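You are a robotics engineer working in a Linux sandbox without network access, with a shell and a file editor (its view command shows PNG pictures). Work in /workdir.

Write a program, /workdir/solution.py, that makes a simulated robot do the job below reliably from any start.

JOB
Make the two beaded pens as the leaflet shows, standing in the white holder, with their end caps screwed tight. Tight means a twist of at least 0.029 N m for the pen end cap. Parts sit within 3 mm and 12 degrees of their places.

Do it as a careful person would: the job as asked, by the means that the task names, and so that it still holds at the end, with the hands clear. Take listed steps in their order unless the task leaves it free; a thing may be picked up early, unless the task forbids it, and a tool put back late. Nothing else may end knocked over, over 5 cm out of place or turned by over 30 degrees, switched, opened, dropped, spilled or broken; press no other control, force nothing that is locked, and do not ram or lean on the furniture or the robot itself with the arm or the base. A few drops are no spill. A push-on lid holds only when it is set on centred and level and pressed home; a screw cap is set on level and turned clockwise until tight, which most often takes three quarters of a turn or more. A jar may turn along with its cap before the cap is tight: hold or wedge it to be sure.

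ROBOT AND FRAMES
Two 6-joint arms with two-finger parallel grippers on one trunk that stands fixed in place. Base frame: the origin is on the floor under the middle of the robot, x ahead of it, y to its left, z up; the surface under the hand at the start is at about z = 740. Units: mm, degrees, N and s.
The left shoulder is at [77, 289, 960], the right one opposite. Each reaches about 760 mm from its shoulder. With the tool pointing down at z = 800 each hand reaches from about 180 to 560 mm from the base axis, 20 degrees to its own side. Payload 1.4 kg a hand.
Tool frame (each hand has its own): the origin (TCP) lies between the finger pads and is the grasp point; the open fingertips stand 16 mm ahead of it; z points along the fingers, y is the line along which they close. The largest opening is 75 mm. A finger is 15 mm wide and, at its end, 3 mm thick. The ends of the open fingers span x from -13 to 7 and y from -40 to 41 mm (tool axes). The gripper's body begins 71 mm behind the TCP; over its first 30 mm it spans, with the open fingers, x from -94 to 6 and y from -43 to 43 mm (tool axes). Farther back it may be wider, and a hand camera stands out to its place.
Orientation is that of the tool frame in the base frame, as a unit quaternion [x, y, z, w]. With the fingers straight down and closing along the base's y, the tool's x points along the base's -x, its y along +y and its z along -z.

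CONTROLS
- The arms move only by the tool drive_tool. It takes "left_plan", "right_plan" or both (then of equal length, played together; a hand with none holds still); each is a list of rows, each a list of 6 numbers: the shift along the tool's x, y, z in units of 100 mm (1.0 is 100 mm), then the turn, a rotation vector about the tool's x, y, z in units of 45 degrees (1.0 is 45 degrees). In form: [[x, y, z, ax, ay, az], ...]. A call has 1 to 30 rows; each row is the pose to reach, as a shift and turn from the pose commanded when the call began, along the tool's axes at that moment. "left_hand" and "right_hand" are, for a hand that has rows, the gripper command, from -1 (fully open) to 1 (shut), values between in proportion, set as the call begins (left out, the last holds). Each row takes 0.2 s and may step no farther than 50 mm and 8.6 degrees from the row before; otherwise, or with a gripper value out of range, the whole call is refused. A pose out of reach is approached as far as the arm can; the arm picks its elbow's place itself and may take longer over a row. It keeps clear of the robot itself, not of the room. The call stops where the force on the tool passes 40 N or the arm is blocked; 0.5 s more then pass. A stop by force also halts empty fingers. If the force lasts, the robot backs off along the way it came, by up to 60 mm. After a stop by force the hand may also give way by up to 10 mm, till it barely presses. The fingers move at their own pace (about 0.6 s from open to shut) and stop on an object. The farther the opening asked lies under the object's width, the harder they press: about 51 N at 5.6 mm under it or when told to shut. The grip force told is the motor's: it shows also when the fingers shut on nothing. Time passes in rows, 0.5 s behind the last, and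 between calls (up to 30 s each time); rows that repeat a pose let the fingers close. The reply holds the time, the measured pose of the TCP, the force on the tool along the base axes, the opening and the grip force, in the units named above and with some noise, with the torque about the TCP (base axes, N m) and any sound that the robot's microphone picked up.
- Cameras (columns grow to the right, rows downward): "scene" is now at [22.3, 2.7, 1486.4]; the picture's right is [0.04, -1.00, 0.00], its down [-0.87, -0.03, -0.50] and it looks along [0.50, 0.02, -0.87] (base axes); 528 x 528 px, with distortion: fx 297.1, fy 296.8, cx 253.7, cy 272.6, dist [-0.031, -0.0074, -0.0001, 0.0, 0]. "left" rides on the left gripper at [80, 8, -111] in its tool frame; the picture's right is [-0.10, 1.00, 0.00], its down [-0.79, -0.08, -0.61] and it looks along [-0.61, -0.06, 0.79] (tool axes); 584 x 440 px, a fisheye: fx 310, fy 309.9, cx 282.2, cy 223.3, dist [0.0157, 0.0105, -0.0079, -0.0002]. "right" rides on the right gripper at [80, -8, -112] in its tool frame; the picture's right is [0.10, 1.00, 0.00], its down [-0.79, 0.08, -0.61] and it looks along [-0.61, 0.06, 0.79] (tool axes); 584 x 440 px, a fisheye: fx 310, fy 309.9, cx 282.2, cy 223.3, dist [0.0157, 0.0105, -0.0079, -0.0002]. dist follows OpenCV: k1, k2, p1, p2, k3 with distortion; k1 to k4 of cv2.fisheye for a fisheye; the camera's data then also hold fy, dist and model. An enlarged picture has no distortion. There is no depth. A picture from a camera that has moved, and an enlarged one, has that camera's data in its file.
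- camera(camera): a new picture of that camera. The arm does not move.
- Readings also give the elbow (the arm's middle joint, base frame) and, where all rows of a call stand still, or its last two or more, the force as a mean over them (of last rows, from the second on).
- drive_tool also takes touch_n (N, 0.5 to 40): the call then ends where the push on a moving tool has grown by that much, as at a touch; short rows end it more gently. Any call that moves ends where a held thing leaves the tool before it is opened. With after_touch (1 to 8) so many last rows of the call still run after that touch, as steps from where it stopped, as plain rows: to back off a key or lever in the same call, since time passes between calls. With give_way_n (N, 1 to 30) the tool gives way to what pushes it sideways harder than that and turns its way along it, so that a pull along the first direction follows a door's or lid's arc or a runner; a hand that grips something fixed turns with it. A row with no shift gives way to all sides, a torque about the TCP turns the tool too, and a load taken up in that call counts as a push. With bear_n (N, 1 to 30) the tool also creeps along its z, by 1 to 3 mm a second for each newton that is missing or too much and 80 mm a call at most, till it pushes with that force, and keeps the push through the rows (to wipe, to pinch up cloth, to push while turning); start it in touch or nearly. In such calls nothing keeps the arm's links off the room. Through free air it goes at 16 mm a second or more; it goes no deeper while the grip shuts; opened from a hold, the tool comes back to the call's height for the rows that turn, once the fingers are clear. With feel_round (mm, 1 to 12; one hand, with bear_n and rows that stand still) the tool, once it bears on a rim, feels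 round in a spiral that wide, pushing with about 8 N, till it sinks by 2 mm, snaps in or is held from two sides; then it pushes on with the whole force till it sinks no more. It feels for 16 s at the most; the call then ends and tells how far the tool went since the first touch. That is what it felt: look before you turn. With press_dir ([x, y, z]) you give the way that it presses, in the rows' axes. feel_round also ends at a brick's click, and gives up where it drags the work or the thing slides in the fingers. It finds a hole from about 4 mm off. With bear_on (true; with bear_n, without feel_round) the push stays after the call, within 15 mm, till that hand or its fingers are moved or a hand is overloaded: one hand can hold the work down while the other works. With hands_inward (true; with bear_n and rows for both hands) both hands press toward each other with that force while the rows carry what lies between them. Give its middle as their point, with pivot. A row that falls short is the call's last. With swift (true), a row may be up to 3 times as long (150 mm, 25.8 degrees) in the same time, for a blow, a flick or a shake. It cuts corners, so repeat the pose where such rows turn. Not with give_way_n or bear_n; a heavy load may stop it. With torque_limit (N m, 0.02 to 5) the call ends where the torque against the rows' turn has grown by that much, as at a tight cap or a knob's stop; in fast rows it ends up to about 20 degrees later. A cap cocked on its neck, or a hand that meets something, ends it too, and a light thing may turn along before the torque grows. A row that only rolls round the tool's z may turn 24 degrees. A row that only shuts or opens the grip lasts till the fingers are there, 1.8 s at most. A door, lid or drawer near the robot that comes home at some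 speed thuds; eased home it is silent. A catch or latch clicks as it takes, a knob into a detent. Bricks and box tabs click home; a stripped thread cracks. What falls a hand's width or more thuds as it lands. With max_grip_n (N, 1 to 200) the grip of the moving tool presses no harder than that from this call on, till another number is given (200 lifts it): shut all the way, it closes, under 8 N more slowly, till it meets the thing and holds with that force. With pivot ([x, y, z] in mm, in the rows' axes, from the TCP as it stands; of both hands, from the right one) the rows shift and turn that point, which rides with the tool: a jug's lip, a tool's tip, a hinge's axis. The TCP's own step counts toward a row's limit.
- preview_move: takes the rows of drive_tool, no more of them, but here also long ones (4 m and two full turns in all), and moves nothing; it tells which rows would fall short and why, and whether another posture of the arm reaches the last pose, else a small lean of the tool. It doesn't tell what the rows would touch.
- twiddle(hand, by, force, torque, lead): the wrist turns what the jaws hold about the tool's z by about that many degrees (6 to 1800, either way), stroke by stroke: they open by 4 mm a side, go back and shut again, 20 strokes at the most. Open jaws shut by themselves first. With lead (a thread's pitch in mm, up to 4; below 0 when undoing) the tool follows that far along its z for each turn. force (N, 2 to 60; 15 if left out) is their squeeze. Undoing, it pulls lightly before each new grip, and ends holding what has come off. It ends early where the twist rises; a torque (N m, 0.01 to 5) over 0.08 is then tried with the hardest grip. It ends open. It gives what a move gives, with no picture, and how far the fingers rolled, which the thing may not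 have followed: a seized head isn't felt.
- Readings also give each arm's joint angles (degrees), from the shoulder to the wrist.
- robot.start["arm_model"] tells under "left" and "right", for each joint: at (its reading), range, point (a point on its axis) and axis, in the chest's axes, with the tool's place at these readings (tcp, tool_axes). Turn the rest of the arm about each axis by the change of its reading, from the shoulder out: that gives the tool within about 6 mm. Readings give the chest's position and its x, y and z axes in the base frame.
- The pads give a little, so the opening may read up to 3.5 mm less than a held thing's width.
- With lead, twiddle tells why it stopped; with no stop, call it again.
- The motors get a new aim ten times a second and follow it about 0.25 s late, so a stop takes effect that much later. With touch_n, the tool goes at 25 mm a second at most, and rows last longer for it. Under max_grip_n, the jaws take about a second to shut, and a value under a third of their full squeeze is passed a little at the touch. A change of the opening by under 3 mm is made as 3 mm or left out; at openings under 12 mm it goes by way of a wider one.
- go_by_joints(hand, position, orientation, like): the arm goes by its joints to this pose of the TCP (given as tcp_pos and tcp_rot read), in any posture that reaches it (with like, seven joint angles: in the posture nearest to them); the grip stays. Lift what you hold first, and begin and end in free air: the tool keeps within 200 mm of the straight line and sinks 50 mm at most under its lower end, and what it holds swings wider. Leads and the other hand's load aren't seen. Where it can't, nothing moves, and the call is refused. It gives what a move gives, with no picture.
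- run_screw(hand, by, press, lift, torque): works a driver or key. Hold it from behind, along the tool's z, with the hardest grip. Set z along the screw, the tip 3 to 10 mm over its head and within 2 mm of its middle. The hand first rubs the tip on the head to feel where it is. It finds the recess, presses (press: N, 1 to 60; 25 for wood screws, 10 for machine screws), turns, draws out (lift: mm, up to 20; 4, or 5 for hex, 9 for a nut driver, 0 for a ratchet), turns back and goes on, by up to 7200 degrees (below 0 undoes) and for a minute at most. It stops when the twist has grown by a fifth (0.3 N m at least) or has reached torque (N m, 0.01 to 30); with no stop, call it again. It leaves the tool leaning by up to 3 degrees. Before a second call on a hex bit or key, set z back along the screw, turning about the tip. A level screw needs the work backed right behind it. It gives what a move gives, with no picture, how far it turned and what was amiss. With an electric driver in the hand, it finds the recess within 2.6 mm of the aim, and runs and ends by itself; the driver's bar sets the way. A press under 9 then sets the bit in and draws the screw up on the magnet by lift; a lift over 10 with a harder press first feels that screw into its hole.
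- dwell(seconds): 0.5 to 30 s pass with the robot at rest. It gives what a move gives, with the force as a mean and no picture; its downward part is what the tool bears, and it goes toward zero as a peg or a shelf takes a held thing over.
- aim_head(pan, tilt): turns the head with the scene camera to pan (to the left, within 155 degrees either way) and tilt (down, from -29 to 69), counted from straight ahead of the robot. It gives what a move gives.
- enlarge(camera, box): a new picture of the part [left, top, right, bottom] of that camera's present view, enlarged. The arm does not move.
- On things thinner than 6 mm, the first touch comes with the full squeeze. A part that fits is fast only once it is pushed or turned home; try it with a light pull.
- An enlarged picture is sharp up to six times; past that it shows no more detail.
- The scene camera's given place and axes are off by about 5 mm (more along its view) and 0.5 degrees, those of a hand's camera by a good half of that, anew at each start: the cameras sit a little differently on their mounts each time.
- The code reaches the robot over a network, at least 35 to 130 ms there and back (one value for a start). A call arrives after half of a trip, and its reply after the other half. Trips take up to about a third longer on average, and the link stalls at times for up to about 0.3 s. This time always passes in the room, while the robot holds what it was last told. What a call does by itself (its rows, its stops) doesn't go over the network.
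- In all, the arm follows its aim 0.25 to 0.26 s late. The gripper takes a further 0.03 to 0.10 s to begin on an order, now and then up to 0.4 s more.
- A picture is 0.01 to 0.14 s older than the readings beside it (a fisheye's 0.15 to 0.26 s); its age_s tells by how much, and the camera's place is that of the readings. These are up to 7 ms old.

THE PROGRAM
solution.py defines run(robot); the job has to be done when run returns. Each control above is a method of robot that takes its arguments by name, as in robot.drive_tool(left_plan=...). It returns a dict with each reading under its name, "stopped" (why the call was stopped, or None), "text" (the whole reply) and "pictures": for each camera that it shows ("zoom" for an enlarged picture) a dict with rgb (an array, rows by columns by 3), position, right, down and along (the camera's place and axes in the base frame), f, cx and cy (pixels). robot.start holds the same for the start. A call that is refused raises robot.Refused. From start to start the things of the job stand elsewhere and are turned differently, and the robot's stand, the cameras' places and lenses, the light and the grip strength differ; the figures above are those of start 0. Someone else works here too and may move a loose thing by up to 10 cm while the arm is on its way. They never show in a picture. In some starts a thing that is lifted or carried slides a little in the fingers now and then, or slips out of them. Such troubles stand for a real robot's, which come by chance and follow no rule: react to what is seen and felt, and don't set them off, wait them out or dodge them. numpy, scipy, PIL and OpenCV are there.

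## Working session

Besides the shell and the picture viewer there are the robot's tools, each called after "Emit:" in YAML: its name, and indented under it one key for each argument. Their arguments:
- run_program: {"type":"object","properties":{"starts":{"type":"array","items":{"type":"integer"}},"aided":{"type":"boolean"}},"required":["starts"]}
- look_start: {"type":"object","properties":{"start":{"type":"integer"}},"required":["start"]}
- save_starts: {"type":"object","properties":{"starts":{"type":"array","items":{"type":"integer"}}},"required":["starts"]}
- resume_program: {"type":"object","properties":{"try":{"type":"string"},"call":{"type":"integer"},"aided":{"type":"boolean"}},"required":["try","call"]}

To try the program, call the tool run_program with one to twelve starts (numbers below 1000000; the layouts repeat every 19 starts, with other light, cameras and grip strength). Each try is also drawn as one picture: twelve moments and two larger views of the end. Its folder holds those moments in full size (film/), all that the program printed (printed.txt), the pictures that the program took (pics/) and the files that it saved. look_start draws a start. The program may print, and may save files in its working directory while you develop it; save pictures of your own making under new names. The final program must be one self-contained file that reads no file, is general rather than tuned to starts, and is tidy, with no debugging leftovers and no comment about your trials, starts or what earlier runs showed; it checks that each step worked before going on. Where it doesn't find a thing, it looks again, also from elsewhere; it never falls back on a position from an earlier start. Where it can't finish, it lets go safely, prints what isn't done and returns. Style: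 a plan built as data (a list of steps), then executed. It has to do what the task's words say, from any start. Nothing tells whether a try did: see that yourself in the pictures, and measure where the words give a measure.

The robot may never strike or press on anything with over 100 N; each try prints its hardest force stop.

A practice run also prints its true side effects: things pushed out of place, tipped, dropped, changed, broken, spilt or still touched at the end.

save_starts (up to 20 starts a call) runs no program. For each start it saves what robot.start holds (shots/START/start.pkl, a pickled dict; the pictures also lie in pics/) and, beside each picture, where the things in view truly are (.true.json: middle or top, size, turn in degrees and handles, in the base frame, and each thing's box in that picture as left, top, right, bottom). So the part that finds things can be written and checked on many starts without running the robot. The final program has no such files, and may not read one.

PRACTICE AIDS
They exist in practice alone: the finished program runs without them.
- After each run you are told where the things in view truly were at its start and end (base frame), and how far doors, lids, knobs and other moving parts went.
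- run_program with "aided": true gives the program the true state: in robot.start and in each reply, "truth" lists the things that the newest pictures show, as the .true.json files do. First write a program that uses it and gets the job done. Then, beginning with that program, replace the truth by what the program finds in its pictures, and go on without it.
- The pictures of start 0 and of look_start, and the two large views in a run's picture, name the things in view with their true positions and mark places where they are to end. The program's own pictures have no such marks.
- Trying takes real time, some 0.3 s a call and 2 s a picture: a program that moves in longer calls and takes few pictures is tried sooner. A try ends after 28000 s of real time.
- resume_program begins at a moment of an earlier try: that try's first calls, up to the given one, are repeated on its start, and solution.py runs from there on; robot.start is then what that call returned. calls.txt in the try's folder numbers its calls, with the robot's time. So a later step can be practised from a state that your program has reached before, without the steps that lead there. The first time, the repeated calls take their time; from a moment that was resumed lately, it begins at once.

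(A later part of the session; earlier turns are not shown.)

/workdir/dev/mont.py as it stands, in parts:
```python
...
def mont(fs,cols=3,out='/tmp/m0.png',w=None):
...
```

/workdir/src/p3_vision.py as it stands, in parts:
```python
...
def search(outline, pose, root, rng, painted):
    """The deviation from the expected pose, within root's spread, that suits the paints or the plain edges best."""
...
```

View /tmp/m0.png

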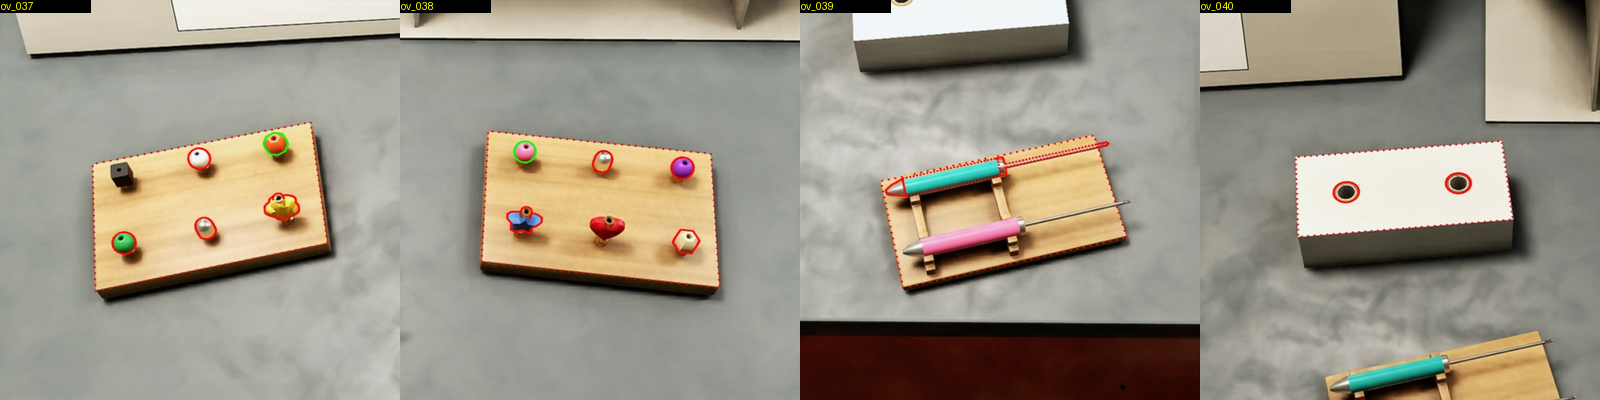

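```bash
cd /workdir; for d in runs/02[145]_*; do echo -n "$(basename $d) "; grep "fit .* rest" $d/log.txt | head -5 | awk '{printf "%s:%s:%s ", $4,$6,$7}'; echo; done
```

```text
021_start57 scene:OK:0.77 left:OK:0.68 left:OK:0.75 
021_start59 scene:OK:0.73 left:OK:0.69 left:OK:0.83 
021_start61 scene:OK:0.73 left:OK:0.66 right:OK:0.84 
021_start63 scene:OK:0.82 left:OK:0.58 left:OK:0.86 
021_start64 scene:OK:0.67 left:OK:0.74 right:OK:0.83 
021_start65 scene:OK:0.71 left:OK:0.68 right:OK:0.83 
021_start66 scene:OK:0.65 left:OK:0.75 left:OK:0.74 
021_start70 scene:OK:0.77 left:OK:0.61 left:OK:0.67 left:OK:0.70 
024_start0 scene:OK:0.74 left:OK:0.64 left:OK:0.74 
024_start1 scene:OK:0.78 left:OK:0.64 left:OK:0.79 
024_start18 scene:OK:0.75 left:OK:0.52 left:OK:0.66 
024_start2 scene:OK:0.69 left:OK:0.58 left:OK:0.85 
024_start3 scene:OK:0.77 left:OK:0.62 left:OK:0.77 
024_start4 scene:OK:0.72 left:OK:0.62 right:OK:0.81 
024_start40 scene:OK:0.67 left:OK:0.63 left:OK:0.81 
024_start5 scene:OK:0.76 left:OK:0.64 left:OK:0.77 
024_start6 scene:OK:0.80 left:OK:0.59 left:OK:0.87 
024_start7 scene:OK:0.66 left:OK:0.67 right:OK:0.85 
024_start8 scene:OK:0.65 left:OK:0.66 right:OK:0.78 
024_start9 scene:OK:0.65 left:OK:0.72 left:OK:0.83 
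025_start76 scene:OK:0.79 left:OK:0.60 left:OK:0.76 scene:OK:0.70 scene:OK:0.68 
025_start77 scene:OK:0.76 left:OK:0.62 left:OK:0.87 scene:OK:0.61 scene:OK:0.63 
025_start79 scene:OK:0.74 left:OK:0.63 left:OK:0.82 scene:OK:0.63 scene:OK:0.59 
025_start80 scene:OK:0.64 left:OK:0.68 right:OK:0.80 scene:OK:0.59 scene:OK:0.62 
025_start81 scene:OK:0.79 left:OK:0.68 left:OK:0.72 scene:OK:0.62 scene:OK:0.63 
025_start82 scene:OK:0.83 left:OK:0.52 left:OK:0.82 scene:OK:0.68 scene:OK:0.66 
025_start83 scene:OK:0.64 left:OK:0.74 right:OK:0.76 scene:OK:0.64 scene:OK:0.62 
025_start85 scene:OK:0.72 left:OK:0.75 left:OK:0.80 scene:OK:0.55 scene:OK:0.63 
025_start86 scene:OK:0.65 left:OK:0.70 right:OK:0.85 scene:OK:0.56 left:OK:0.71 
025_start87 scene:OK:0.77 left:OK:0.69 left:OK:0.69 scene:OK:0.60 scene:OK:0.64 
025_start90 scene:OK:0.78 left:OK:0.66 left:OK:0.85 scene:OK:0.55 scene:OK:0.55 
025_start94 scene:OK:0.79 left:OK:0.57 left:OK:0.79 scene:OK:0.73 scene:OK:0.74 
```

```bash
cd /workdir; grep "fit .* rest" runs/025_start82/log.txt | head -3;  grep "fit .* rest" runs/025_start94/log.txt | head -3; python3 - <<'E'
import sys,cv2,re; sys.path.insert(0,'dev'); from mont import mont
fs=[]
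for r in('025_start82','025_start94'):
    for l in [l for l in open(f'runs/{r}/log.txt') if re.search('fit .* rest',l)][:3]: fs.append(f'runs/{r}/ov_%03d.jpg'%int(l.split()[0]))
mont(fs,3,w=620)
E
```

```text
  8    6.9    fit scene rest OK 0.83 [ 5.31 -1.92 -0.15  0.05  0.01 -5.56]
 20   30.6    fit left rest OK 0.52 [ 2.32 -2.25 -0.63 -0.03 -0.66  0.57]
 24   39.5    fit left rest OK 0.82 [ 1.28 -3.54  0.72 -1.21 -1.16 -0.97]
  8    6.9    fit scene rest OK 0.79 [ 0.75 -1.25  0.3   0.28  0.06 -4.32]
 20   28.1    fit left rest OK 0.57 [ 0.59 -1.99 -1.64  0.6  -0.29 -0.15]
 23   33.6    fit left rest OK 0.79 [-2.25 -0.99  1.93  0.34 -0.1  -0.4 ]
```

View /tmp/m0.png

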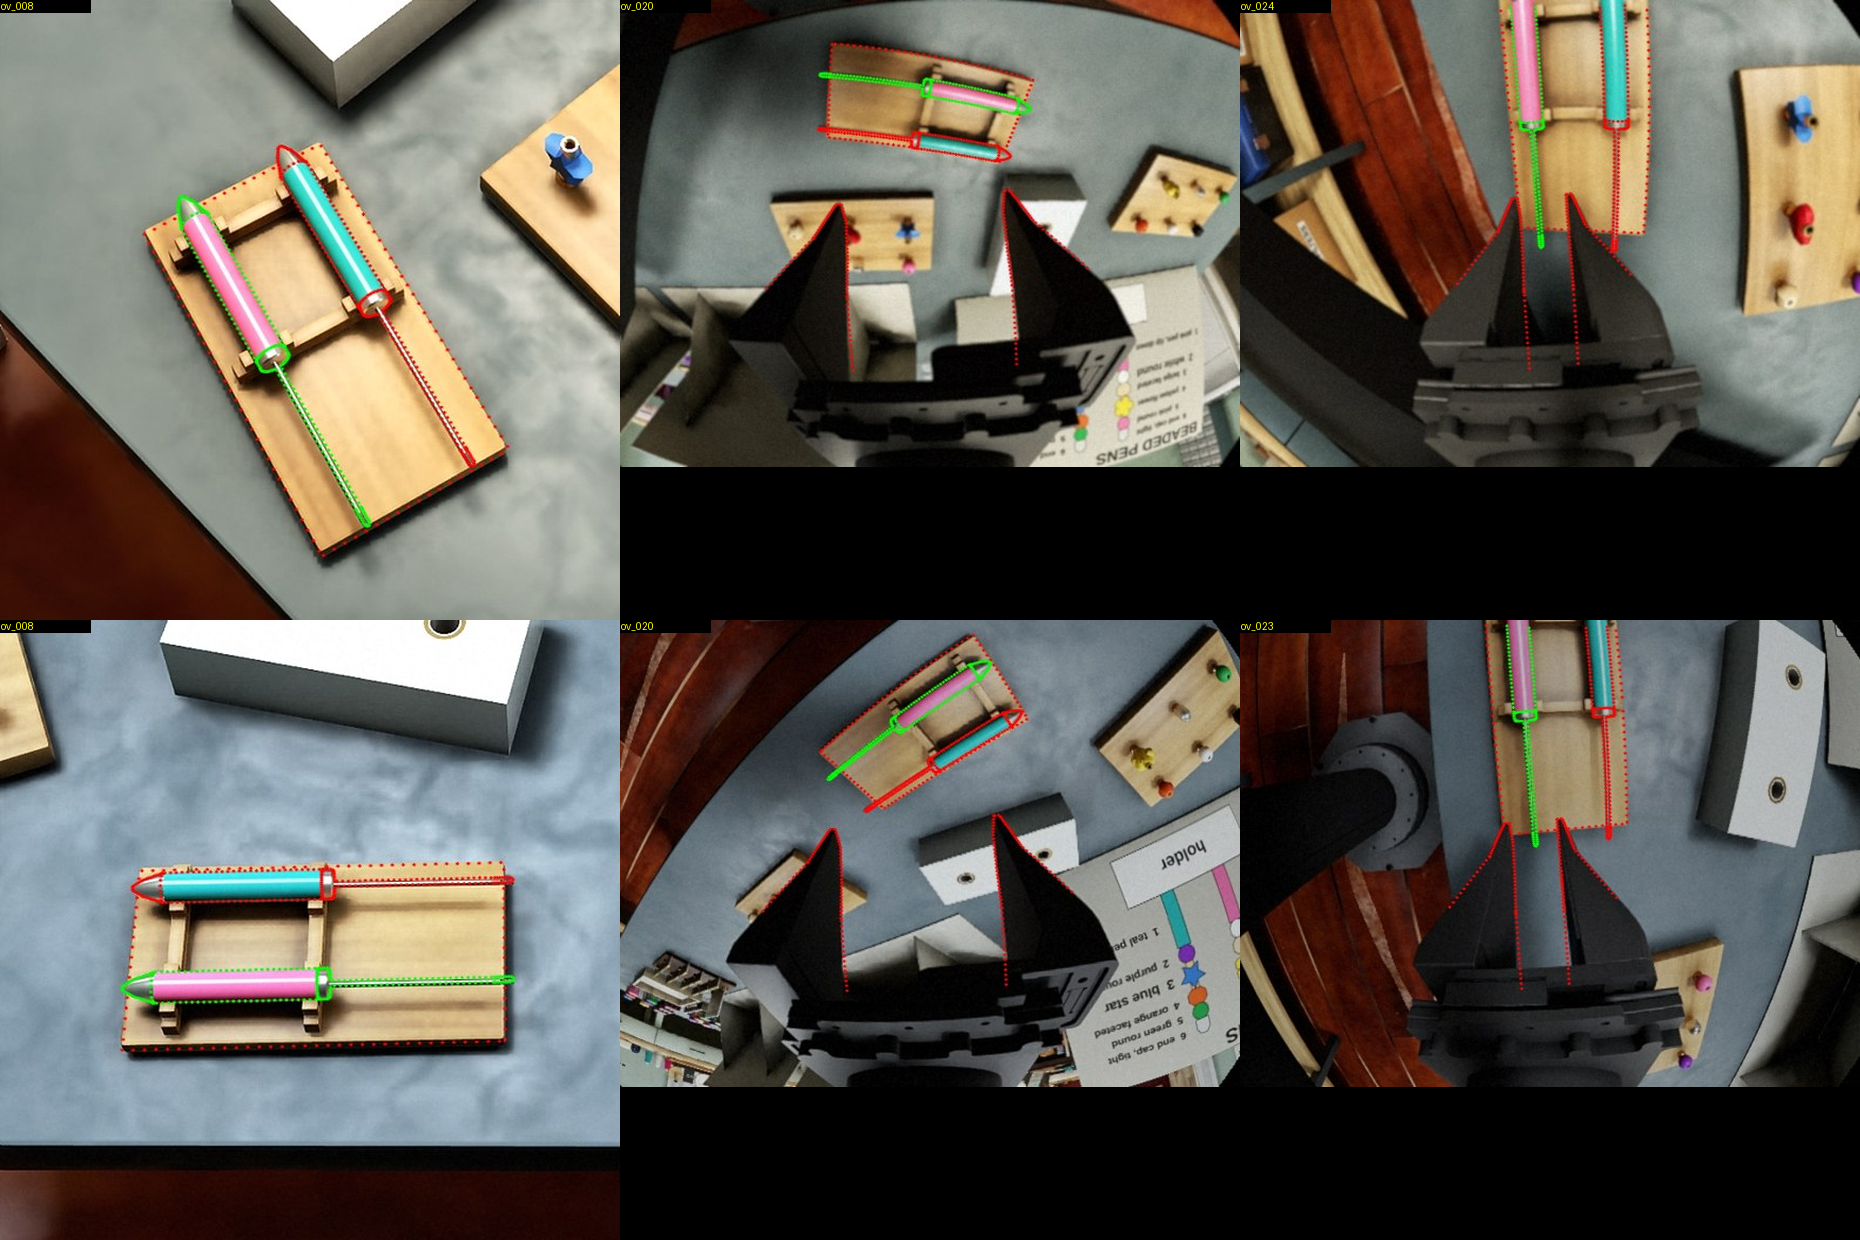

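Emit:
run_program:
  starts: [76,77,79,80,81,82,83,85,86,87,90,94]
  aided: true

```text
start 76: the program ran to its end; ended at 944 s after 641 calls; force stops 0; side effects: none; picture: runs/026_start76/film.png
truly, at the start (base frame, mm): pen holder middle [479.0, 38.0, 760.0], turned 88.0 degrees; beadable pen middle [352.0, 37.0, 764.0], turned -94.0 degrees; round bead middle [499.0, 277.0, 769.0], turned -68.0 degrees; faceted bead middle [363.0, -255.0, 769.0], turned -79.0 degrees; flower bead middle [464.0, 204.0, 774.0], turned -68.0 degrees; round bead middle [401.0, -136.0, 769.0], turned -79.0 degrees; beadable pen middle [395.0, 34.0, 764.0], turned -94.0 degrees; round bead middle [422.0, -244.0, 769.0], turned -79.0 degrees; star bead middle [342.0, -147.0, 774.0], turned -79.0 degrees; faceted bead middle [520.0, 226.0, 769.0], turned -68.0 degrees; round bead middle [423.0, 305.0, 769.0], turned -68.0 degrees; pen end cap middle [443.0, 254.0, 769.0], turned -68.0 degrees; pen end cap middle [412.0, -190.0, 769.0], turned -79.0 degrees; heart bead middle [353.0, -201.0, 774.0], turned -79.0 degrees; pin board middle [382.0, -196.0, 754.0], turned -79.0 degrees; pen rest middle [374.0, 39.0, 752.0], turned -94.0 degrees
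truly, at the end (base frame, mm): pen holder middle [480.0, 38.0, 760.0], turned 87.0 degrees; beadable pen middle [480.0, 77.0, 822.0], turned -45.0 degrees; round bead middle [480.0, 77.0, 833.0], turned -103.0 degrees; faceted bead middle [480.0, 77.0, 847.0], turned -12.0 degrees; flower bead middle [478.0, 77.0, 866.0], turned -39.0 degrees; round bead middle [479.0, 76.0, 885.0], turned -50.0 degrees; beadable pen middle [478.0, -2.0, 822.0], turned -62.0 degrees; round bead middle [478.0, -2.0, 833.0], turned -49.0 degrees; star bead middle [478.0, -2.0, 852.0], turned -141.0 degrees; faceted bead middle [477.0, -2.0, 871.0], turned -114.0 degrees; round bead middle [477.0, -2.0, 885.0], turned -115.0 degrees; pen end cap middle [479.0, 76.0, 898.0], turned 169.0 degrees; pen end cap middle [477.0, -2.0, 899.0], turned -135.0 degrees; heart bead middle [352.0, -202.0, 774.0], turned -79.0 degrees; cube bead middle [478.0, 328.0, 768.0], turned -68.0 degrees; pin board middle [382.0, -196.0, 754.0], turned -79.0 degrees
tighten / left cap / pink pen: the pink pen is not where it was
tighten / left cap / pink pen: the pink pen is not where it was
Both pens are made.

start 77: the program ran to its end; ended at 1116 s after 749 calls; force stops 0; side effects: none; picture: runs/026_start77/film.png
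truly, at the start (base frame, mm): pen holder middle [485.0, 76.0, 760.0], turned -110.0 degrees; beadable pen middle [335.0, 71.0, 764.0], turned -96.0 degrees; round bead middle [470.0, 308.0, 769.0], turned -87.0 degrees; faceted bead middle [372.0, -216.0, 769.0], turned -69.0 degrees; flower bead middle [413.0, 251.0, 774.0], turned -87.0 degrees; round bead middle [389.0, -92.0, 769.0], turned -69.0 degrees; beadable pen middle [379.0, 67.0, 764.0], turned -96.0 degrees; round bead middle [428.0, -194.0, 769.0], turned -69.0 degrees; star bead middle [333.0, -113.0, 774.0], turned -69.0 degrees; faceted bead middle [473.0, 253.0, 769.0], turned -87.0 degrees; round bead middle [407.0, 360.0, 769.0], turned -87.0 degrees; pen end cap middle [410.0, 305.0, 769.0], turned -87.0 degrees; pen end cap middle [408.0, -143.0, 769.0], turned -69.0 degrees; heart bead middle [352.0, -164.0, 774.0], turned -69.0 degrees; pin board middle [380.0, -154.0, 754.0], turned -69.0 degrees; pen rest middle [357.0, 72.0, 752.0], turned -96.0 degrees
truly, at the end (base frame, mm): pen holder middle [485.0, 77.0, 760.0], turned -110.0 degrees; beadable pen middle [499.0, 113.0, 822.0], turned -39.0 degrees; round bead middle [499.0, 113.0, 833.0], turned -128.0 degrees; faceted bead middle [498.0, 113.0, 847.0], turned -16.0 degrees; flower bead middle [498.0, 113.0, 866.0], turned -36.0 degrees; round bead middle [498.0, 112.0, 885.0], turned -44.0 degrees; beadable pen middle [471.0, 39.0, 822.0], turned -47.0 degrees; round bead middle [472.0, 38.0, 833.0], turned -27.0 degrees; star bead middle [471.0, 38.0, 852.0], turned -130.0 degrees; faceted bead middle [472.0, 39.0, 871.0], turned -109.0 degrees; round bead middle [472.0, 38.0, 885.0], turned -138.0 degrees; pen end cap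 middle [498.0, 111.0, 898.0], turned 162.0 degrees; pen end cap middle [472.0, 38.0, 899.0], turned -125.0 degrees; heart bead middle [352.0, -165.0, 774.0], turned -69.0 degrees; cube bead middle [467.0, 363.0, 768.0], turned -87.0 degrees; pin board middle [440.0, 307.0, 754.0], turned -87.0 degrees
tighten / left cap / pink pen: the pink pen is not where it was
tighten / left cap / pink pen: the pink pen is not where it was
tighten / left cap / pink pen: the pink pen is not where it was
tighten / left cap / pink pen: the pink pen is not where it was
Both pens are made.

start 79: the program ran to its end; ended at 915 s after 613 calls; force stops 0; side effects: none; picture: runs/026_start79/film.png
truly, at the start (base frame, mm): pen holder middle [518.0, 49.0, 760.0], turned -111.0 degrees; beadable pen middle [347.0, 62.0, 764.0], turned -99.0 degrees; round bead middle [438.0, 278.0, 769.0], turned -77.0 degrees; faceted bead middle [359.0, -258.0, 769.0], turned -80.0 degrees; flower bead middle [392.0, 212.0, 774.0], turned -77.0 degrees; round bead middle [398.0, -139.0, 769.0], turned -80.0 degrees; beadable pen middle [391.0, 55.0, 764.0], turned -99.0 degrees; round bead middle [418.0, -247.0, 769.0], turned -80.0 degrees; star bead middle [339.0, -150.0, 774.0], turned -80.0 degrees; faceted bead middle [450.0, 225.0, 769.0], turned -77.0 degrees; round bead middle [367.0, 318.0, 769.0], turned -77.0 degrees; pen end cap middle [379.0, 265.0, 769.0], turned -77.0 degrees; pen end cap middle [408.0, -193.0, 769.0], turned -80.0 degrees; heart bead middle [349.0, -204.0, 774.0], turned -80.0 degrees; pen rest middle [370.0, 62.0, 752.0], turned -99.0 degrees; pin board middle [378.0, -198.0, 754.0], turned -80.0 degrees
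truly, at the end (base frame, mm): pen holder middle [518.0, 48.0, 760.0], turned -111.0 degrees; beadable pen middle [533.0, 87.0, 822.0], turned -39.0 degrees; round bead middle [533.0, 87.0, 833.0], turned -105.0 degrees; faceted bead middle [533.0, 87.0, 847.0], turned -12.0 degrees; flower bead middle [533.0, 88.0, 866.0], turned -54.0 degrees; round bead middle [534.0, 87.0, 885.0], turned -49.0 degrees; beadable pen middle [504.0, 11.0, 822.0], turned -52.0 degrees; round bead middle [504.0, 11.0, 833.0], turned -52.0 degrees; star bead middle [504.0, 11.0, 852.0], turned -142.0 degrees; faceted bead middle [504.0, 11.0, 871.0], turned -111.0 degrees; round bead middle [504.0, 11.0, 885.0], turned -124.0 degrees; pen end cap middle [534.0, 87.0, 899.0], turned -178.0 degrees; pen end cap middle [504.0, 11.0, 899.0], turned -132.0 degrees; cube bead middle [425.0, 332.0, 768.0], turned -77.0 degrees; heart bead middle [349.0, -204.0, 774.0], turned -80.0 degrees; pin board middle [409.0, 272.0, 754.0], turned -77.0 degrees
Both pens are made.

start 80: the program ran to its end; ended at 1136 s after 803 calls; force stops 0; side effects: none; picture: runs/026_start80/film.png
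truly, at the start (base frame, mm): pen holder middle [544.0, -31.0, 760.0], turned 109.0 degrees; beadable pen middle [362.0, -42.0, 764.0], turned -86.0 degrees; round bead middle [522.0, 186.0, 769.0], turned -95.0 degrees; faceted bead middle [534.0, -331.0, 769.0], turned -84.0 degrees; flower bead middle [458.0, 137.0, 774.0], turned -95.0 degrees; round bead middle [582.0, -215.0, 769.0], turned -84.0 degrees; beadable pen middle [406.0, -39.0, 764.0], turned -86.0 degrees; round bead middle [594.0, -325.0, 769.0], turned -84.0 degrees; star bead middle [522.0, -222.0, 774.0], turned -84.0 degrees; faceted bead middle [517.0, 131.0, 769.0], turned -95.0 degrees; round bead middle [467.0, 246.0, 769.0], turned -95.0 degrees; pen end cap middle [462.0, 191.0, 769.0], turned -95.0 degrees; pen end cap middle [588.0, -270.0, 769.0], turned -84.0 degrees; cube bead middle [526.0, 241.0, 768.0], turned -95.0 degrees; short divider middle [440.0, -720.0, 764.0], turned -90.0 degrees; pin board middle [492.0, 189.0, 754.0], turned -95.0 degrees
truly, at the end (base frame, mm): pen holder middle [544.0, -31.0, 760.0], turned 109.0 degrees; beadable pen middle [532.0, 7.0, 822.0], turned 54.0 degrees; round bead middle [531.0, 6.0, 833.0], turned -120.0 degrees; faceted bead middle [531.0, 7.0, 847.0], turned -16.0 degrees; flower bead middle [531.0, 7.0, 866.0], turned -39.0 degrees; round bead middle [531.0, 6.0, 885.0], turned -45.0 degrees; beadable pen middle [558.0, -70.0, 822.0], turned 41.0 degrees; round bead middle [558.0, -70.0, 833.0], turned -42.0 degrees; star bead middle [558.0, -70.0, 852.0], turned -140.0 degrees; faceted bead middle [558.0, -70.0, 871.0], turned -111.0 degrees; round bead middle [558.0, -70.0, 885.0], turned -138.0 degrees; pen end cap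 middle [532.0, 6.0, 899.0], turned 165.0 degrees; pen end cap middle [558.0, -70.0, 898.0], turned -134.0 degrees; heart bead middle [527.0, -277.0, 774.0], turned -84.0 degrees; cube bead middle [526.0, 241.0, 768.0], turned -95.0 degrees; pin board middle [492.0, 189.0, 754.0], turned -95.0 degrees
Both pens are made.

start 81: the program ran to its end; ended at 1147 s after 830 calls; force stops 0; side effects: none; picture: runs/026_start81/film.png
truly, at the start (base frame, mm): pen holder middle [509.0, 40.0, 760.0], turned 113.0 degrees; beadable pen middle [356.0, -1.0, 764.0], turned -101.0 degrees; round bead middle [534.0, 322.0, 769.0], turned -91.0 degrees; faceted bead middle [455.0, -262.0, 769.0], turned -89.0 degrees; flower bead middle [473.0, 268.0, 774.0], turned -91.0 degrees; round bead middle [512.0, -150.0, 769.0], turned -89.0 degrees; beadable pen middle [399.0, -9.0, 764.0], turned -101.0 degrees; round bead middle [515.0, -260.0, 769.0], turned -89.0 degrees; star bead middle [452.0, -152.0, 774.0], turned -89.0 degrees; faceted bead middle [533.0, 267.0, 769.0], turned -91.0 degrees; round bead middle [475.0, 378.0, 769.0], turned -91.0 degrees; pen end cap middle [474.0, 323.0, 769.0], turned -91.0 degrees; pen end cap middle [513.0, -205.0, 769.0], turned -89.0 degrees; pen rest middle [378.0, -2.0, 752.0], turned -101.0 degrees; short divider middle [390.0, -670.0, 764.0], turned -90.0 degrees; long divider middle [430.0, -670.0, 764.0], turned -90.0 degrees
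truly, at the end (base frame, mm): pen holder middle [510.0, 40.0, 760.0], turned 113.0 degrees; beadable pen middle [494.0, 76.0, 822.0], turned -48.0 degrees; round bead middle [493.0, 76.0, 833.0], turned -138.0 degrees; faceted bead middle [493.0, 76.0, 847.0], turned -53.0 degrees; flower bead middle [493.0, 76.0, 866.0], turned -38.0 degrees; round bead middle [493.0, 75.0, 885.0], turned -60.0 degrees; beadable pen middle [524.0, 5.0, 822.0], turned -45.0 degrees; round bead middle [524.0, 5.0, 833.0], turned -51.0 degrees; star bead middle [524.0, 5.0, 852.0], turned -135.0 degrees; faceted bead middle [524.0, 5.0, 871.0], turned -118.0 degrees; round bead middle [523.0, 5.0, 885.0], turned -164.0 degrees; pen end cap middle [493.0, 75.0, 898.0], turned 139.0 degrees; pen end cap middle [524.0, 6.0, 898.0], turned -136.0 degrees; heart bead middle [453.0, -207.0, 774.0], turned -89.0 degrees; pin board middle [503.0, 322.0, 754.0], turned -91.0 degrees; pin board middle [483.0, -206.0, 754.0], turned -89.0 degrees
tighten / right cap / teal pen: the right cap is not where it was
tighten / right cap / teal pen: the right cap is not where it was
tighten / right cap / teal pen: the right cap is not where it was
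tighten / right cap / teal pen: the right cap is not where it was
Both pens are made.

start 82: the program ran to its end; ended at 743 s after 490 calls; force stops 0; side effects: bead pen teal is still touched; picture: runs/026_start82/film.png
truly, at the start (base frame, mm): pen holder middle [517.0, 18.0, 760.0], turned 133.0 degrees; beadable pen middle [322.0, 70.0, 764.0], turned -150.0 degrees; round bead middle [639.0, 160.0, 769.0], turned -144.0 degrees; faceted bead middle [317.0, -117.0, 769.0], turned -139.0 degrees; flower bead middle [560.0, 177.0, 774.0], turned -144.0 degrees; round bead middle [439.0, -89.0, 769.0], turned -139.0 degrees; beadable pen middle [344.0, 32.0, 764.0], turned -150.0 degrees; round bead middle [357.0, -162.0, 769.0], turned -139.0 degrees; star bead middle [399.0, -45.0, 774.0], turned -139.0 degrees; faceted bead middle [595.0, 128.0, 769.0], turned -144.0 degrees; round bead middle [648.0, 241.0, 769.0], turned -144.0 degrees; pen end cap middle [604.0, 209.0, 769.0], turned -144.0 degrees; pen end cap middle [398.0, -126.0, 769.0], turned -139.0 degrees; heart bead middle [358.0, -81.0, 774.0], turned -139.0 degrees; pen rest middle [336.0, 52.0, 752.0], turned -150.0 degrees; capsule leaflet middle [404.0, -362.0, 873.0], turned 45.0 degrees
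truly, at the end (base frame, mm): pen holder middle [517.0, 18.0, 760.0], turned 133.0 degrees; beadable pen middle [490.0, 47.0, 822.0], turned -22.0 degrees; round bead middle [490.0, 46.0, 833.0], turned -168.0 degrees; faceted bead middle [490.0, 46.0, 847.0], turned -129.0 degrees; flower bead middle [490.0, 46.0, 866.0], turned 141.0 degrees; round bead middle [490.0, 46.0, 885.0], turned -115.0 degrees; beadable pen middle [523.0, -12.0, 929.0], turned 23.0 degrees; round bead middle [357.0, -162.0, 769.0], turned -138.0 degrees; star bead middle [399.0, -45.0, 774.0], turned -138.0 degrees; faceted bead middle [594.0, 129.0, 769.0], turned -144.0 degrees; round bead middle [648.0, 242.0, 769.0], turned -144.0 degrees; pen end cap middle [490.0, 46.0, 899.0], turned 126.0 degrees; pen end cap middle [398.0, -126.0, 769.0], turned -138.0 degrees; heart bead middle [358.0, -81.0, 774.0], turned -138.0 degrees; pin board middle [378.0, -103.0, 754.0], turned -138.0 degrees; capsule leaflet middle [404.0, -362.0, 873.0], turned 45.0 degrees
stand_pen / teal pen: no free way for the left arm
stand_pen / teal pen: the teal pen is not where it was
stand_pen / teal pen: the teal pen is not where it was
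stand_pen / teal pen: the teal pen is not where it was
stand_pen / teal pen: the left arm was stopped
stand_pen / teal pen: the left arm was stopped
Not done: stand_pen / teal pen; thread / purple round / teal pen; thread / blue star / teal pen; thread / orange faceted / teal pen; thread / green round / teal pen; thread / right cap / teal pen; tighten / right cap / teal pen; withdraw
give_up: no free way for the left arm
give_up: the left arm was stopped
give_up: no free way for the left arm
give_up: the left arm was stopped
give_up: the left arm was stopped
give_up: the left arm was stopped

start 83: the program ran to its end; ended at 1111 s after 813 calls; force stops 0; side effects: none; picture: runs/026_start83/film.png
truly, at the start (base frame, mm): pen holder middle [564.0, 39.0, 760.0], turned -75.0 degrees; beadable pen middle [384.0, 36.0, 764.0], turned -73.0 degrees; round bead middle [580.0, 326.0, 769.0], turned -68.0 degrees; faceted bead middle [450.0, -205.0, 769.0], turned -112.0 degrees; flower bead middle [544.0, 253.0, 774.0], turned -68.0 degrees; beadable pen middle [426.0, 49.0, 764.0], turned -73.0 degrees; round bead middle [505.0, -227.0, 769.0], turned -112.0 degrees; star bead middle [490.0, -103.0, 774.0], turned -112.0 degrees; faceted bead middle [600.0, 275.0, 769.0], turned -68.0 degrees; round bead middle [504.0, 355.0, 769.0], turned -68.0 degrees; pen end cap middle [524.0, 304.0, 769.0], turned -68.0 degrees; pen end cap middle [526.0, -176.0, 769.0], turned -112.0 degrees; pen rest middle [404.0, 45.0, 752.0], turned -73.0 degrees; short divider middle [440.0, -670.0, 764.0], turned -90.0 degrees; long divider middle [480.0, -670.0, 764.0], turned -90.0 degrees; pin board middle [552.0, 315.0, 754.0], turned -68.0 degrees
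truly, at the end (base frame, mm): pen holder middle [564.0, 39.0, 760.0], turned -75.0 degrees; beadable pen middle [555.0, 78.0, 822.0], turned 42.0 degrees; round bead middle [555.0, 77.0, 833.0], turned -105.0 degrees; faceted bead middle [555.0, 78.0, 847.0], turned -74.0 degrees; flower bead middle [554.0, 78.0, 866.0], turned -37.0 degrees; round bead middle [555.0, 78.0, 885.0], turned -96.0 degrees; beadable pen middle [575.0, 0.0, 822.0], turned 39.0 degrees; round bead middle [575.0, 0.0, 833.0], turned -81.0 degrees; star bead middle [575.0, 0.0, 852.0], turned -144.0 degrees; faceted bead middle [575.0, 0.0, 871.0], turned -108.0 degrees; round bead middle [574.0, 0.0, 885.0], turned -121.0 degrees; pen end cap middle [555.0, 78.0, 899.0], turned 180.0 degrees; pen end cap middle [575.0, 0.0, 898.0], turned -172.0 degrees; cube bead middle [559.0, 377.0, 768.0], turned -69.0 degrees; pin board middle [552.0, 315.0, 754.0], turned -69.0 degrees; heart bead middle [470.0, -155.0, 774.0], turned -112.0 degrees
tighten / left cap / pink pen: the pink pen is not where it was
Both pens are made.

start 85: the program ran to its end; ended at 918 s after 650 calls; force stops 0; side effects: none; picture: runs/026_start85/film.png
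truly, at the start (base frame, mm): pen holder middle [505.0, 85.0, 760.0], turned -8.0 degrees; beadable pen middle [325.0, 37.0, 764.0], turned -77.0 degrees; round bead middle [442.0, 273.0, 769.0], turned -79.0 degrees; faceted bead middle [434.0, -245.0, 769.0], turned -106.0 degrees; flower bead middle [394.0, 208.0, 774.0], turned -79.0 degrees; round bead middle [521.0, -155.0, 769.0], turned -106.0 degrees; beadable pen middle [368.0, 47.0, 764.0], turned -77.0 degrees; round bead middle [492.0, -261.0, 769.0], turned -106.0 degrees; star bead middle [464.0, -139.0, 774.0], turned -106.0 degrees; faceted bead middle [453.0, 219.0, 769.0], turned -79.0 degrees; round bead middle [373.0, 315.0, 769.0], turned -79.0 degrees; pen end cap middle [383.0, 261.0, 769.0], turned -79.0 degrees; pen end cap middle [507.0, -208.0, 769.0], turned -106.0 degrees; pen rest middle [346.0, 45.0, 752.0], turned -77.0 degrees; pin board middle [413.0, 267.0, 754.0], turned -79.0 degrees; cube bead middle [432.0, 327.0, 768.0], turned -79.0 degrees
truly, at the end (base frame, mm): pen holder middle [505.0, 85.0, 760.0], turned -8.0 degrees; beadable pen middle [464.0, 89.0, 822.0], turned -13.0 degrees; round bead middle [464.0, 89.0, 833.0], turned -121.0 degrees; faceted bead middle [464.0, 89.0, 847.0], turned -67.0 degrees; flower bead middle [463.0, 89.0, 866.0], turned -34.0 degrees; round bead middle [463.0, 88.0, 885.0], turned -60.0 degrees; beadable pen middle [544.0, 79.0, 822.0], turned -56.0 degrees; round bead middle [544.0, 79.0, 833.0], turned -64.0 degrees; star bead middle [544.0, 79.0, 852.0], turned -145.0 degrees; faceted bead middle [544.0, 79.0, 871.0], turned -101.0 degrees; round bead middle [544.0, 79.0, 885.0], turned -107.0 degrees; pen end cap middle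 [464.0, 88.0, 898.0], turned 173.0 degrees; pen end cap middle [544.0, 79.0, 899.0], turned -137.0 degrees; cube bead middle [431.0, 327.0, 768.0], turned -79.0 degrees; pin board middle [412.0, 267.0, 754.0], turned -79.0 degrees; heart bead middle [448.0, -192.0, 774.0], turned -106.0 degrees
Both pens are made.

start 86: the program ran to its end; ended at 526 s after 389 calls; force stops 0; side effects: none; picture: runs/026_start86/film.png
truly, at the start (base frame, mm): pen holder middle [553.0, 49.0, 760.0], turned -84.0 degrees; beadable pen middle [377.0, 8.0, 764.0], turned -76.0 degrees; round bead middle [538.0, 309.0, 769.0], turned -76.0 degrees; faceted bead middle [448.0, -265.0, 769.0], turned -97.0 degrees; flower bead middle [493.0, 242.0, 774.0], turned -76.0 degrees; round bead middle [520.0, -162.0, 769.0], turned -97.0 degrees; beadable pen middle [419.0, 19.0, 764.0], turned -76.0 degrees; round bead middle [507.0, -272.0, 769.0], turned -97.0 degrees; star bead middle [461.0, -155.0, 774.0], turned -97.0 degrees; faceted bead middle [551.0, 256.0, 769.0], turned -76.0 degrees; round bead middle [466.0, 348.0, 769.0], turned -76.0 degrees; pen end cap middle [479.0, 295.0, 769.0], turned -76.0 degrees; pen end cap middle [514.0, -217.0, 769.0], turned -97.0 degrees; short divider middle [440.0, -670.0, 764.0], turned -90.0 degrees; long divider middle [480.0, -670.0, 764.0], turned -90.0 degrees; heart bead middle [454.0, -210.0, 774.0], turned -97.0 degrees
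truly, at the end (base frame, mm): pen holder middle [553.0, 50.0, 760.0], turned -84.0 degrees; beadable pen middle [547.0, 89.0, 822.0], turned 58.0 degrees; round bead middle [547.0, 89.0, 833.0], turned -103.0 degrees; faceted bead middle [546.0, 88.0, 847.0], turned -42.0 degrees; flower bead middle [545.0, 89.0, 866.0], turned -22.0 degrees; round bead middle [546.0, 88.0, 885.0], turned -52.0 degrees; beadable pen middle [419.0, 19.0, 764.0], turned -71.0 degrees; round bead middle [507.0, -272.0, 769.0], turned -97.0 degrees; star bead middle [460.0, -155.0, 774.0], turned -97.0 degrees; faceted bead middle [550.0, 257.0, 769.0], turned -76.0 degrees; pen end cap middle [545.0, 88.0, 900.0], turned -103.0 degrees; pen end cap middle [513.0, -217.0, 769.0], turned -97.0 degrees; heart bead middle [454.0, -210.0, 774.0], turned -97.0 degrees; pin board middle [508.0, 303.0, 754.0], turned -75.0 degrees; pin board middle [484.0, -214.0, 754.0], turned -97.0 degrees
tighten / left cap / pink pen: the pink pen is not where it was
tighten / left cap / pink pen: the pink pen is not where it was
tighten / left cap / pink pen: the pink pen is not where it was
tighten / left cap / pink pen: the pink pen is not where it was
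tighten / left cap / pink pen: the pink pen is not where it was
tighten / left cap / pink pen: the pink pen is not where it was
Not done: tighten / left cap / pink pen; stand_pen / teal pen; thread / purple round / teal pen; thread / blue star / teal pen; thread / orange faceted / teal pen; thread / green round / teal pen; thread / right cap / teal pen; tighten / right cap / teal pen; withdraw

start 87: the program ran to its end; ended at 1047 s after 760 calls; force stops 0; side effects: none; picture: runs/026_start87/film.png
truly, at the start (base frame, mm): pen holder middle [447.0, 63.0, 760.0], turned -81.0 degrees; beadable pen middle [280.0, 39.0, 764.0], turned -76.0 degrees; round bead middle [478.0, 321.0, 769.0], turned -93.0 degrees; faceted bead middle [369.0, -211.0, 769.0], turned -106.0 degrees; flower bead middle [416.0, 270.0, 774.0], turned -93.0 degrees; round bead middle [457.0, -122.0, 769.0], turned -106.0 degrees; beadable pen middle [322.0, 50.0, 764.0], turned -76.0 degrees; round bead middle [427.0, -228.0, 769.0], turned -106.0 degrees; star bead middle [400.0, -105.0, 774.0], turned -106.0 degrees; faceted bead middle [476.0, 266.0, 769.0], turned -93.0 degrees; round bead middle [421.0, 379.0, 769.0], turned -93.0 degrees; pen end cap middle [418.0, 324.0, 769.0], turned -93.0 degrees; pen end cap middle [442.0, -175.0, 769.0], turned -106.0 degrees; heart bead middle [384.0, -158.0, 774.0], turned -106.0 degrees; pin board middle [413.0, -166.0, 754.0], turned -106.0 degrees; pen rest middle [300.0, 47.0, 752.0], turned -76.0 degrees
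truly, at the end (base frame, mm): pen holder middle [448.0, 63.0, 760.0], turned -81.0 degrees; beadable pen middle [442.0, 102.0, 822.0], turned -50.0 degrees; round bead middle [443.0, 102.0, 833.0], turned -139.0 degrees; faceted bead middle [443.0, 102.0, 847.0], turned -51.0 degrees; flower bead middle [442.0, 102.0, 866.0], turned -47.0 degrees; round bead middle [443.0, 101.0, 885.0], turned -83.0 degrees; beadable pen middle [455.0, 25.0, 822.0], turned -32.0 degrees; round bead middle [455.0, 26.0, 833.0], turned -67.0 degrees; star bead middle [455.0, 26.0, 852.0], turned -122.0 degrees; faceted bead middle [455.0, 27.0, 871.0], turned -111.0 degrees; round bead middle [456.0, 27.0, 885.0], turned -155.0 degrees; pen end cap middle [443.0, 100.0, 898.0], turned 134.0 degrees; pen end cap middle [456.0, 28.0, 898.0], turned -159.0 degrees; cube bead middle [480.0, 376.0, 768.0], turned -93.0 degrees; pin board middle [448.0, 323.0, 754.0], turned -93.0 degrees; heart bead middle [384.0, -159.0, 774.0], turned -106.0 degrees
tighten / left cap / pink pen: the pink pen is not where it was
Both pens are made.

start 90: the program ran to its end; ended at 651 s after 462 calls; force stops 0; side effects: none; picture: runs/026_start90/film.png
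truly, at the start (base frame, mm): pen holder middle [501.0, 84.0, 760.0], turned 45.0 degrees; beadable pen middle [323.0, 57.0, 764.0], turned -103.0 degrees; round bead middle [467.0, 305.0, 769.0], turned -98.0 degrees; faceted bead middle [460.0, -185.0, 769.0], turned -103.0 degrees; flower bead middle [400.0, 260.0, 774.0], turned -98.0 degrees; round bead middle [543.0, -92.0, 769.0], turned -103.0 degrees; beadable pen middle [366.0, 48.0, 764.0], turned -103.0 degrees; round bead middle [518.0, -199.0, 769.0], turned -103.0 degrees; star bead middle [485.0, -78.0, 774.0], turned -103.0 degrees; faceted bead middle [459.0, 251.0, 769.0], turned -98.0 degrees; round bead middle [415.0, 368.0, 769.0], turned -98.0 degrees; pen end cap middle [408.0, 314.0, 769.0], turned -98.0 degrees; pen end cap middle [531.0, -146.0, 769.0], turned -103.0 degrees; pin board middle [437.0, 309.0, 754.0], turned -98.0 degrees; pen rest middle [345.0, 55.0, 752.0], turned -103.0 degrees; cube bead middle [475.0, 360.0, 768.0], turned -98.0 degrees
truly, at the end (base frame, mm): pen holder middle [502.0, 85.0, 760.0], turned 45.0 degrees; beadable pen middle [529.0, 111.0, 822.0], turned -32.0 degrees; round bead middle [529.0, 111.0, 833.0], turned -164.0 degrees; faceted bead middle [528.0, 111.0, 847.0], turned -78.0 degrees; flower bead middle [529.0, 109.0, 866.0], turned 138.0 degrees; round bead middle [527.0, 110.0, 885.0], turned -111.0 degrees; beadable pen middle [373.0, 73.0, 764.0], turned 76.0 degrees; round bead middle [518.0, -199.0, 769.0], turned -103.0 degrees; star bead middle [485.0, -78.0, 774.0], turned -103.0 degrees; pen end cap middle [527.0, 109.0, 898.0], turned 137.0 degrees; pen end cap middle [531.0, -146.0, 769.0], turned -103.0 degrees; pin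 board middle [437.0, 310.0, 754.0], turned -98.0 degrees; heart bead middle [472.0, -132.0, 774.0], turned -103.0 degrees; pen leaflet middle [706.0, 313.0, 873.0], turned -87.0 degrees; pin board middle [501.0, -139.0, 754.0], turned -103.0 degrees; pen rest middle [346.0, 52.0, 752.0], turned -103.0 degrees
stand_pen / teal pen: the teal pen is not where it was
stand_pen / teal pen: the teal pen is not where it was
stand_pen / teal pen: the teal pen is not where it was
stand_pen / teal pen: the teal pen is not where it was
stand_pen / teal pen: the teal pen is not where it was
stand_pen / teal pen: the teal pen is not where it was
Not done: stand_pen / teal pen; thread / purple round / teal pen; thread / blue star / teal pen; thread / orange faceted / teal pen; thread / green round / teal pen; thread / right cap / teal pen; tighten / right cap / teal pen; withdraw
give_up: no free way for the left arm

start 94: the program ran to its end; ended at 478 s after 378 calls; force stops 0; side effects: none; picture: runs/026_start94/film.png
truly, at the start (base frame, mm): pen holder middle [547.0, 96.0, 760.0], turned -102.0 degrees; beadable pen middle [377.0, 101.0, 764.0], turned -89.0 degrees; round bead middle [543.0, 328.0, 769.0], turned -69.0 degrees; faceted bead middle [457.0, -214.0, 769.0], turned -86.0 degrees; flower bead middle [506.0, 256.0, 774.0], turned -69.0 degrees; round bead middle [510.0, -100.0, 769.0], turned -86.0 degrees; beadable pen middle [421.0, 102.0, 764.0], turned -89.0 degrees; round bead middle [517.0, -209.0, 769.0], turned -86.0 degrees; star bead middle [450.0, -104.0, 774.0], turned -86.0 degrees; faceted bead middle [562.0, 277.0, 769.0], turned -69.0 degrees; round bead middle [467.0, 358.0, 769.0], turned -69.0 degrees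; pen end cap middle [487.0, 307.0, 769.0], turned -69.0 degrees; pen end cap middle [513.0, -155.0, 769.0], turned -86.0 degrees; cube bead middle [523.0, 379.0, 768.0], turned -69.0 degrees; short divider middle [440.0, -670.0, 764.0], turned -90.0 degrees; long divider middle [480.0, -670.0, 764.0], turned -90.0 degrees
truly, at the end (base frame, mm): pen holder middle [547.0, 96.0, 760.0], turned -102.0 degrees; beadable pen middle [554.0, 135.0, 822.0], turned -34.0 degrees; round bead middle [553.0, 135.0, 833.0], turned -103.0 degrees; faceted bead middle [553.0, 135.0, 847.0], turned -79.0 degrees; flower bead middle [552.0, 135.0, 866.0], turned -33.0 degrees; round bead middle [552.0, 134.0, 885.0], turned -77.0 degrees; beadable pen middle [421.0, 102.0, 764.0], turned -163.0 degrees; round bead middle [517.0, -210.0, 769.0], turned -86.0 degrees; star bead middle [449.0, -104.0, 774.0], turned -86.0 degrees; faceted bead middle [562.0, 277.0, 769.0], turned -69.0 degrees; pen end cap middle [551.0, 134.0, 900.0], turned -100.0 degrees; pen end cap middle [513.0, -155.0, 769.0], turned -86.0 degrees; cube bead middle [523.0, 379.0, 768.0], turned -69.0 degrees; pin board middle [514.0, 317.0, 754.0], turned -69.0 degrees; heart bead middle [453.0, -159.0, 774.0], turned -86.0 degrees; pin board middle [483.0, -157.0, 754.0], turned -86.0 degrees
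tighten / left cap / pink pen: the pink pen is not where it was
tighten / left cap / pink pen: the pink pen is not where it was
tighten / left cap / pink pen: the pink pen is not where it was
tighten / left cap / pink pen: the pink pen is not where it was
tighten / left cap / pink pen: the pink pen is not where it was
tighten / left cap / pink pen: the pink pen is not where it was
Not done: tighten / left cap / pink pen; stand_pen / teal pen; thread / purple round / teal pen; thread / blue star / teal pen; thread / orange faceted / teal pen; thread / green round / teal pen; thread / right cap / teal pen; tighten / right cap / teal pen; withdraw
```

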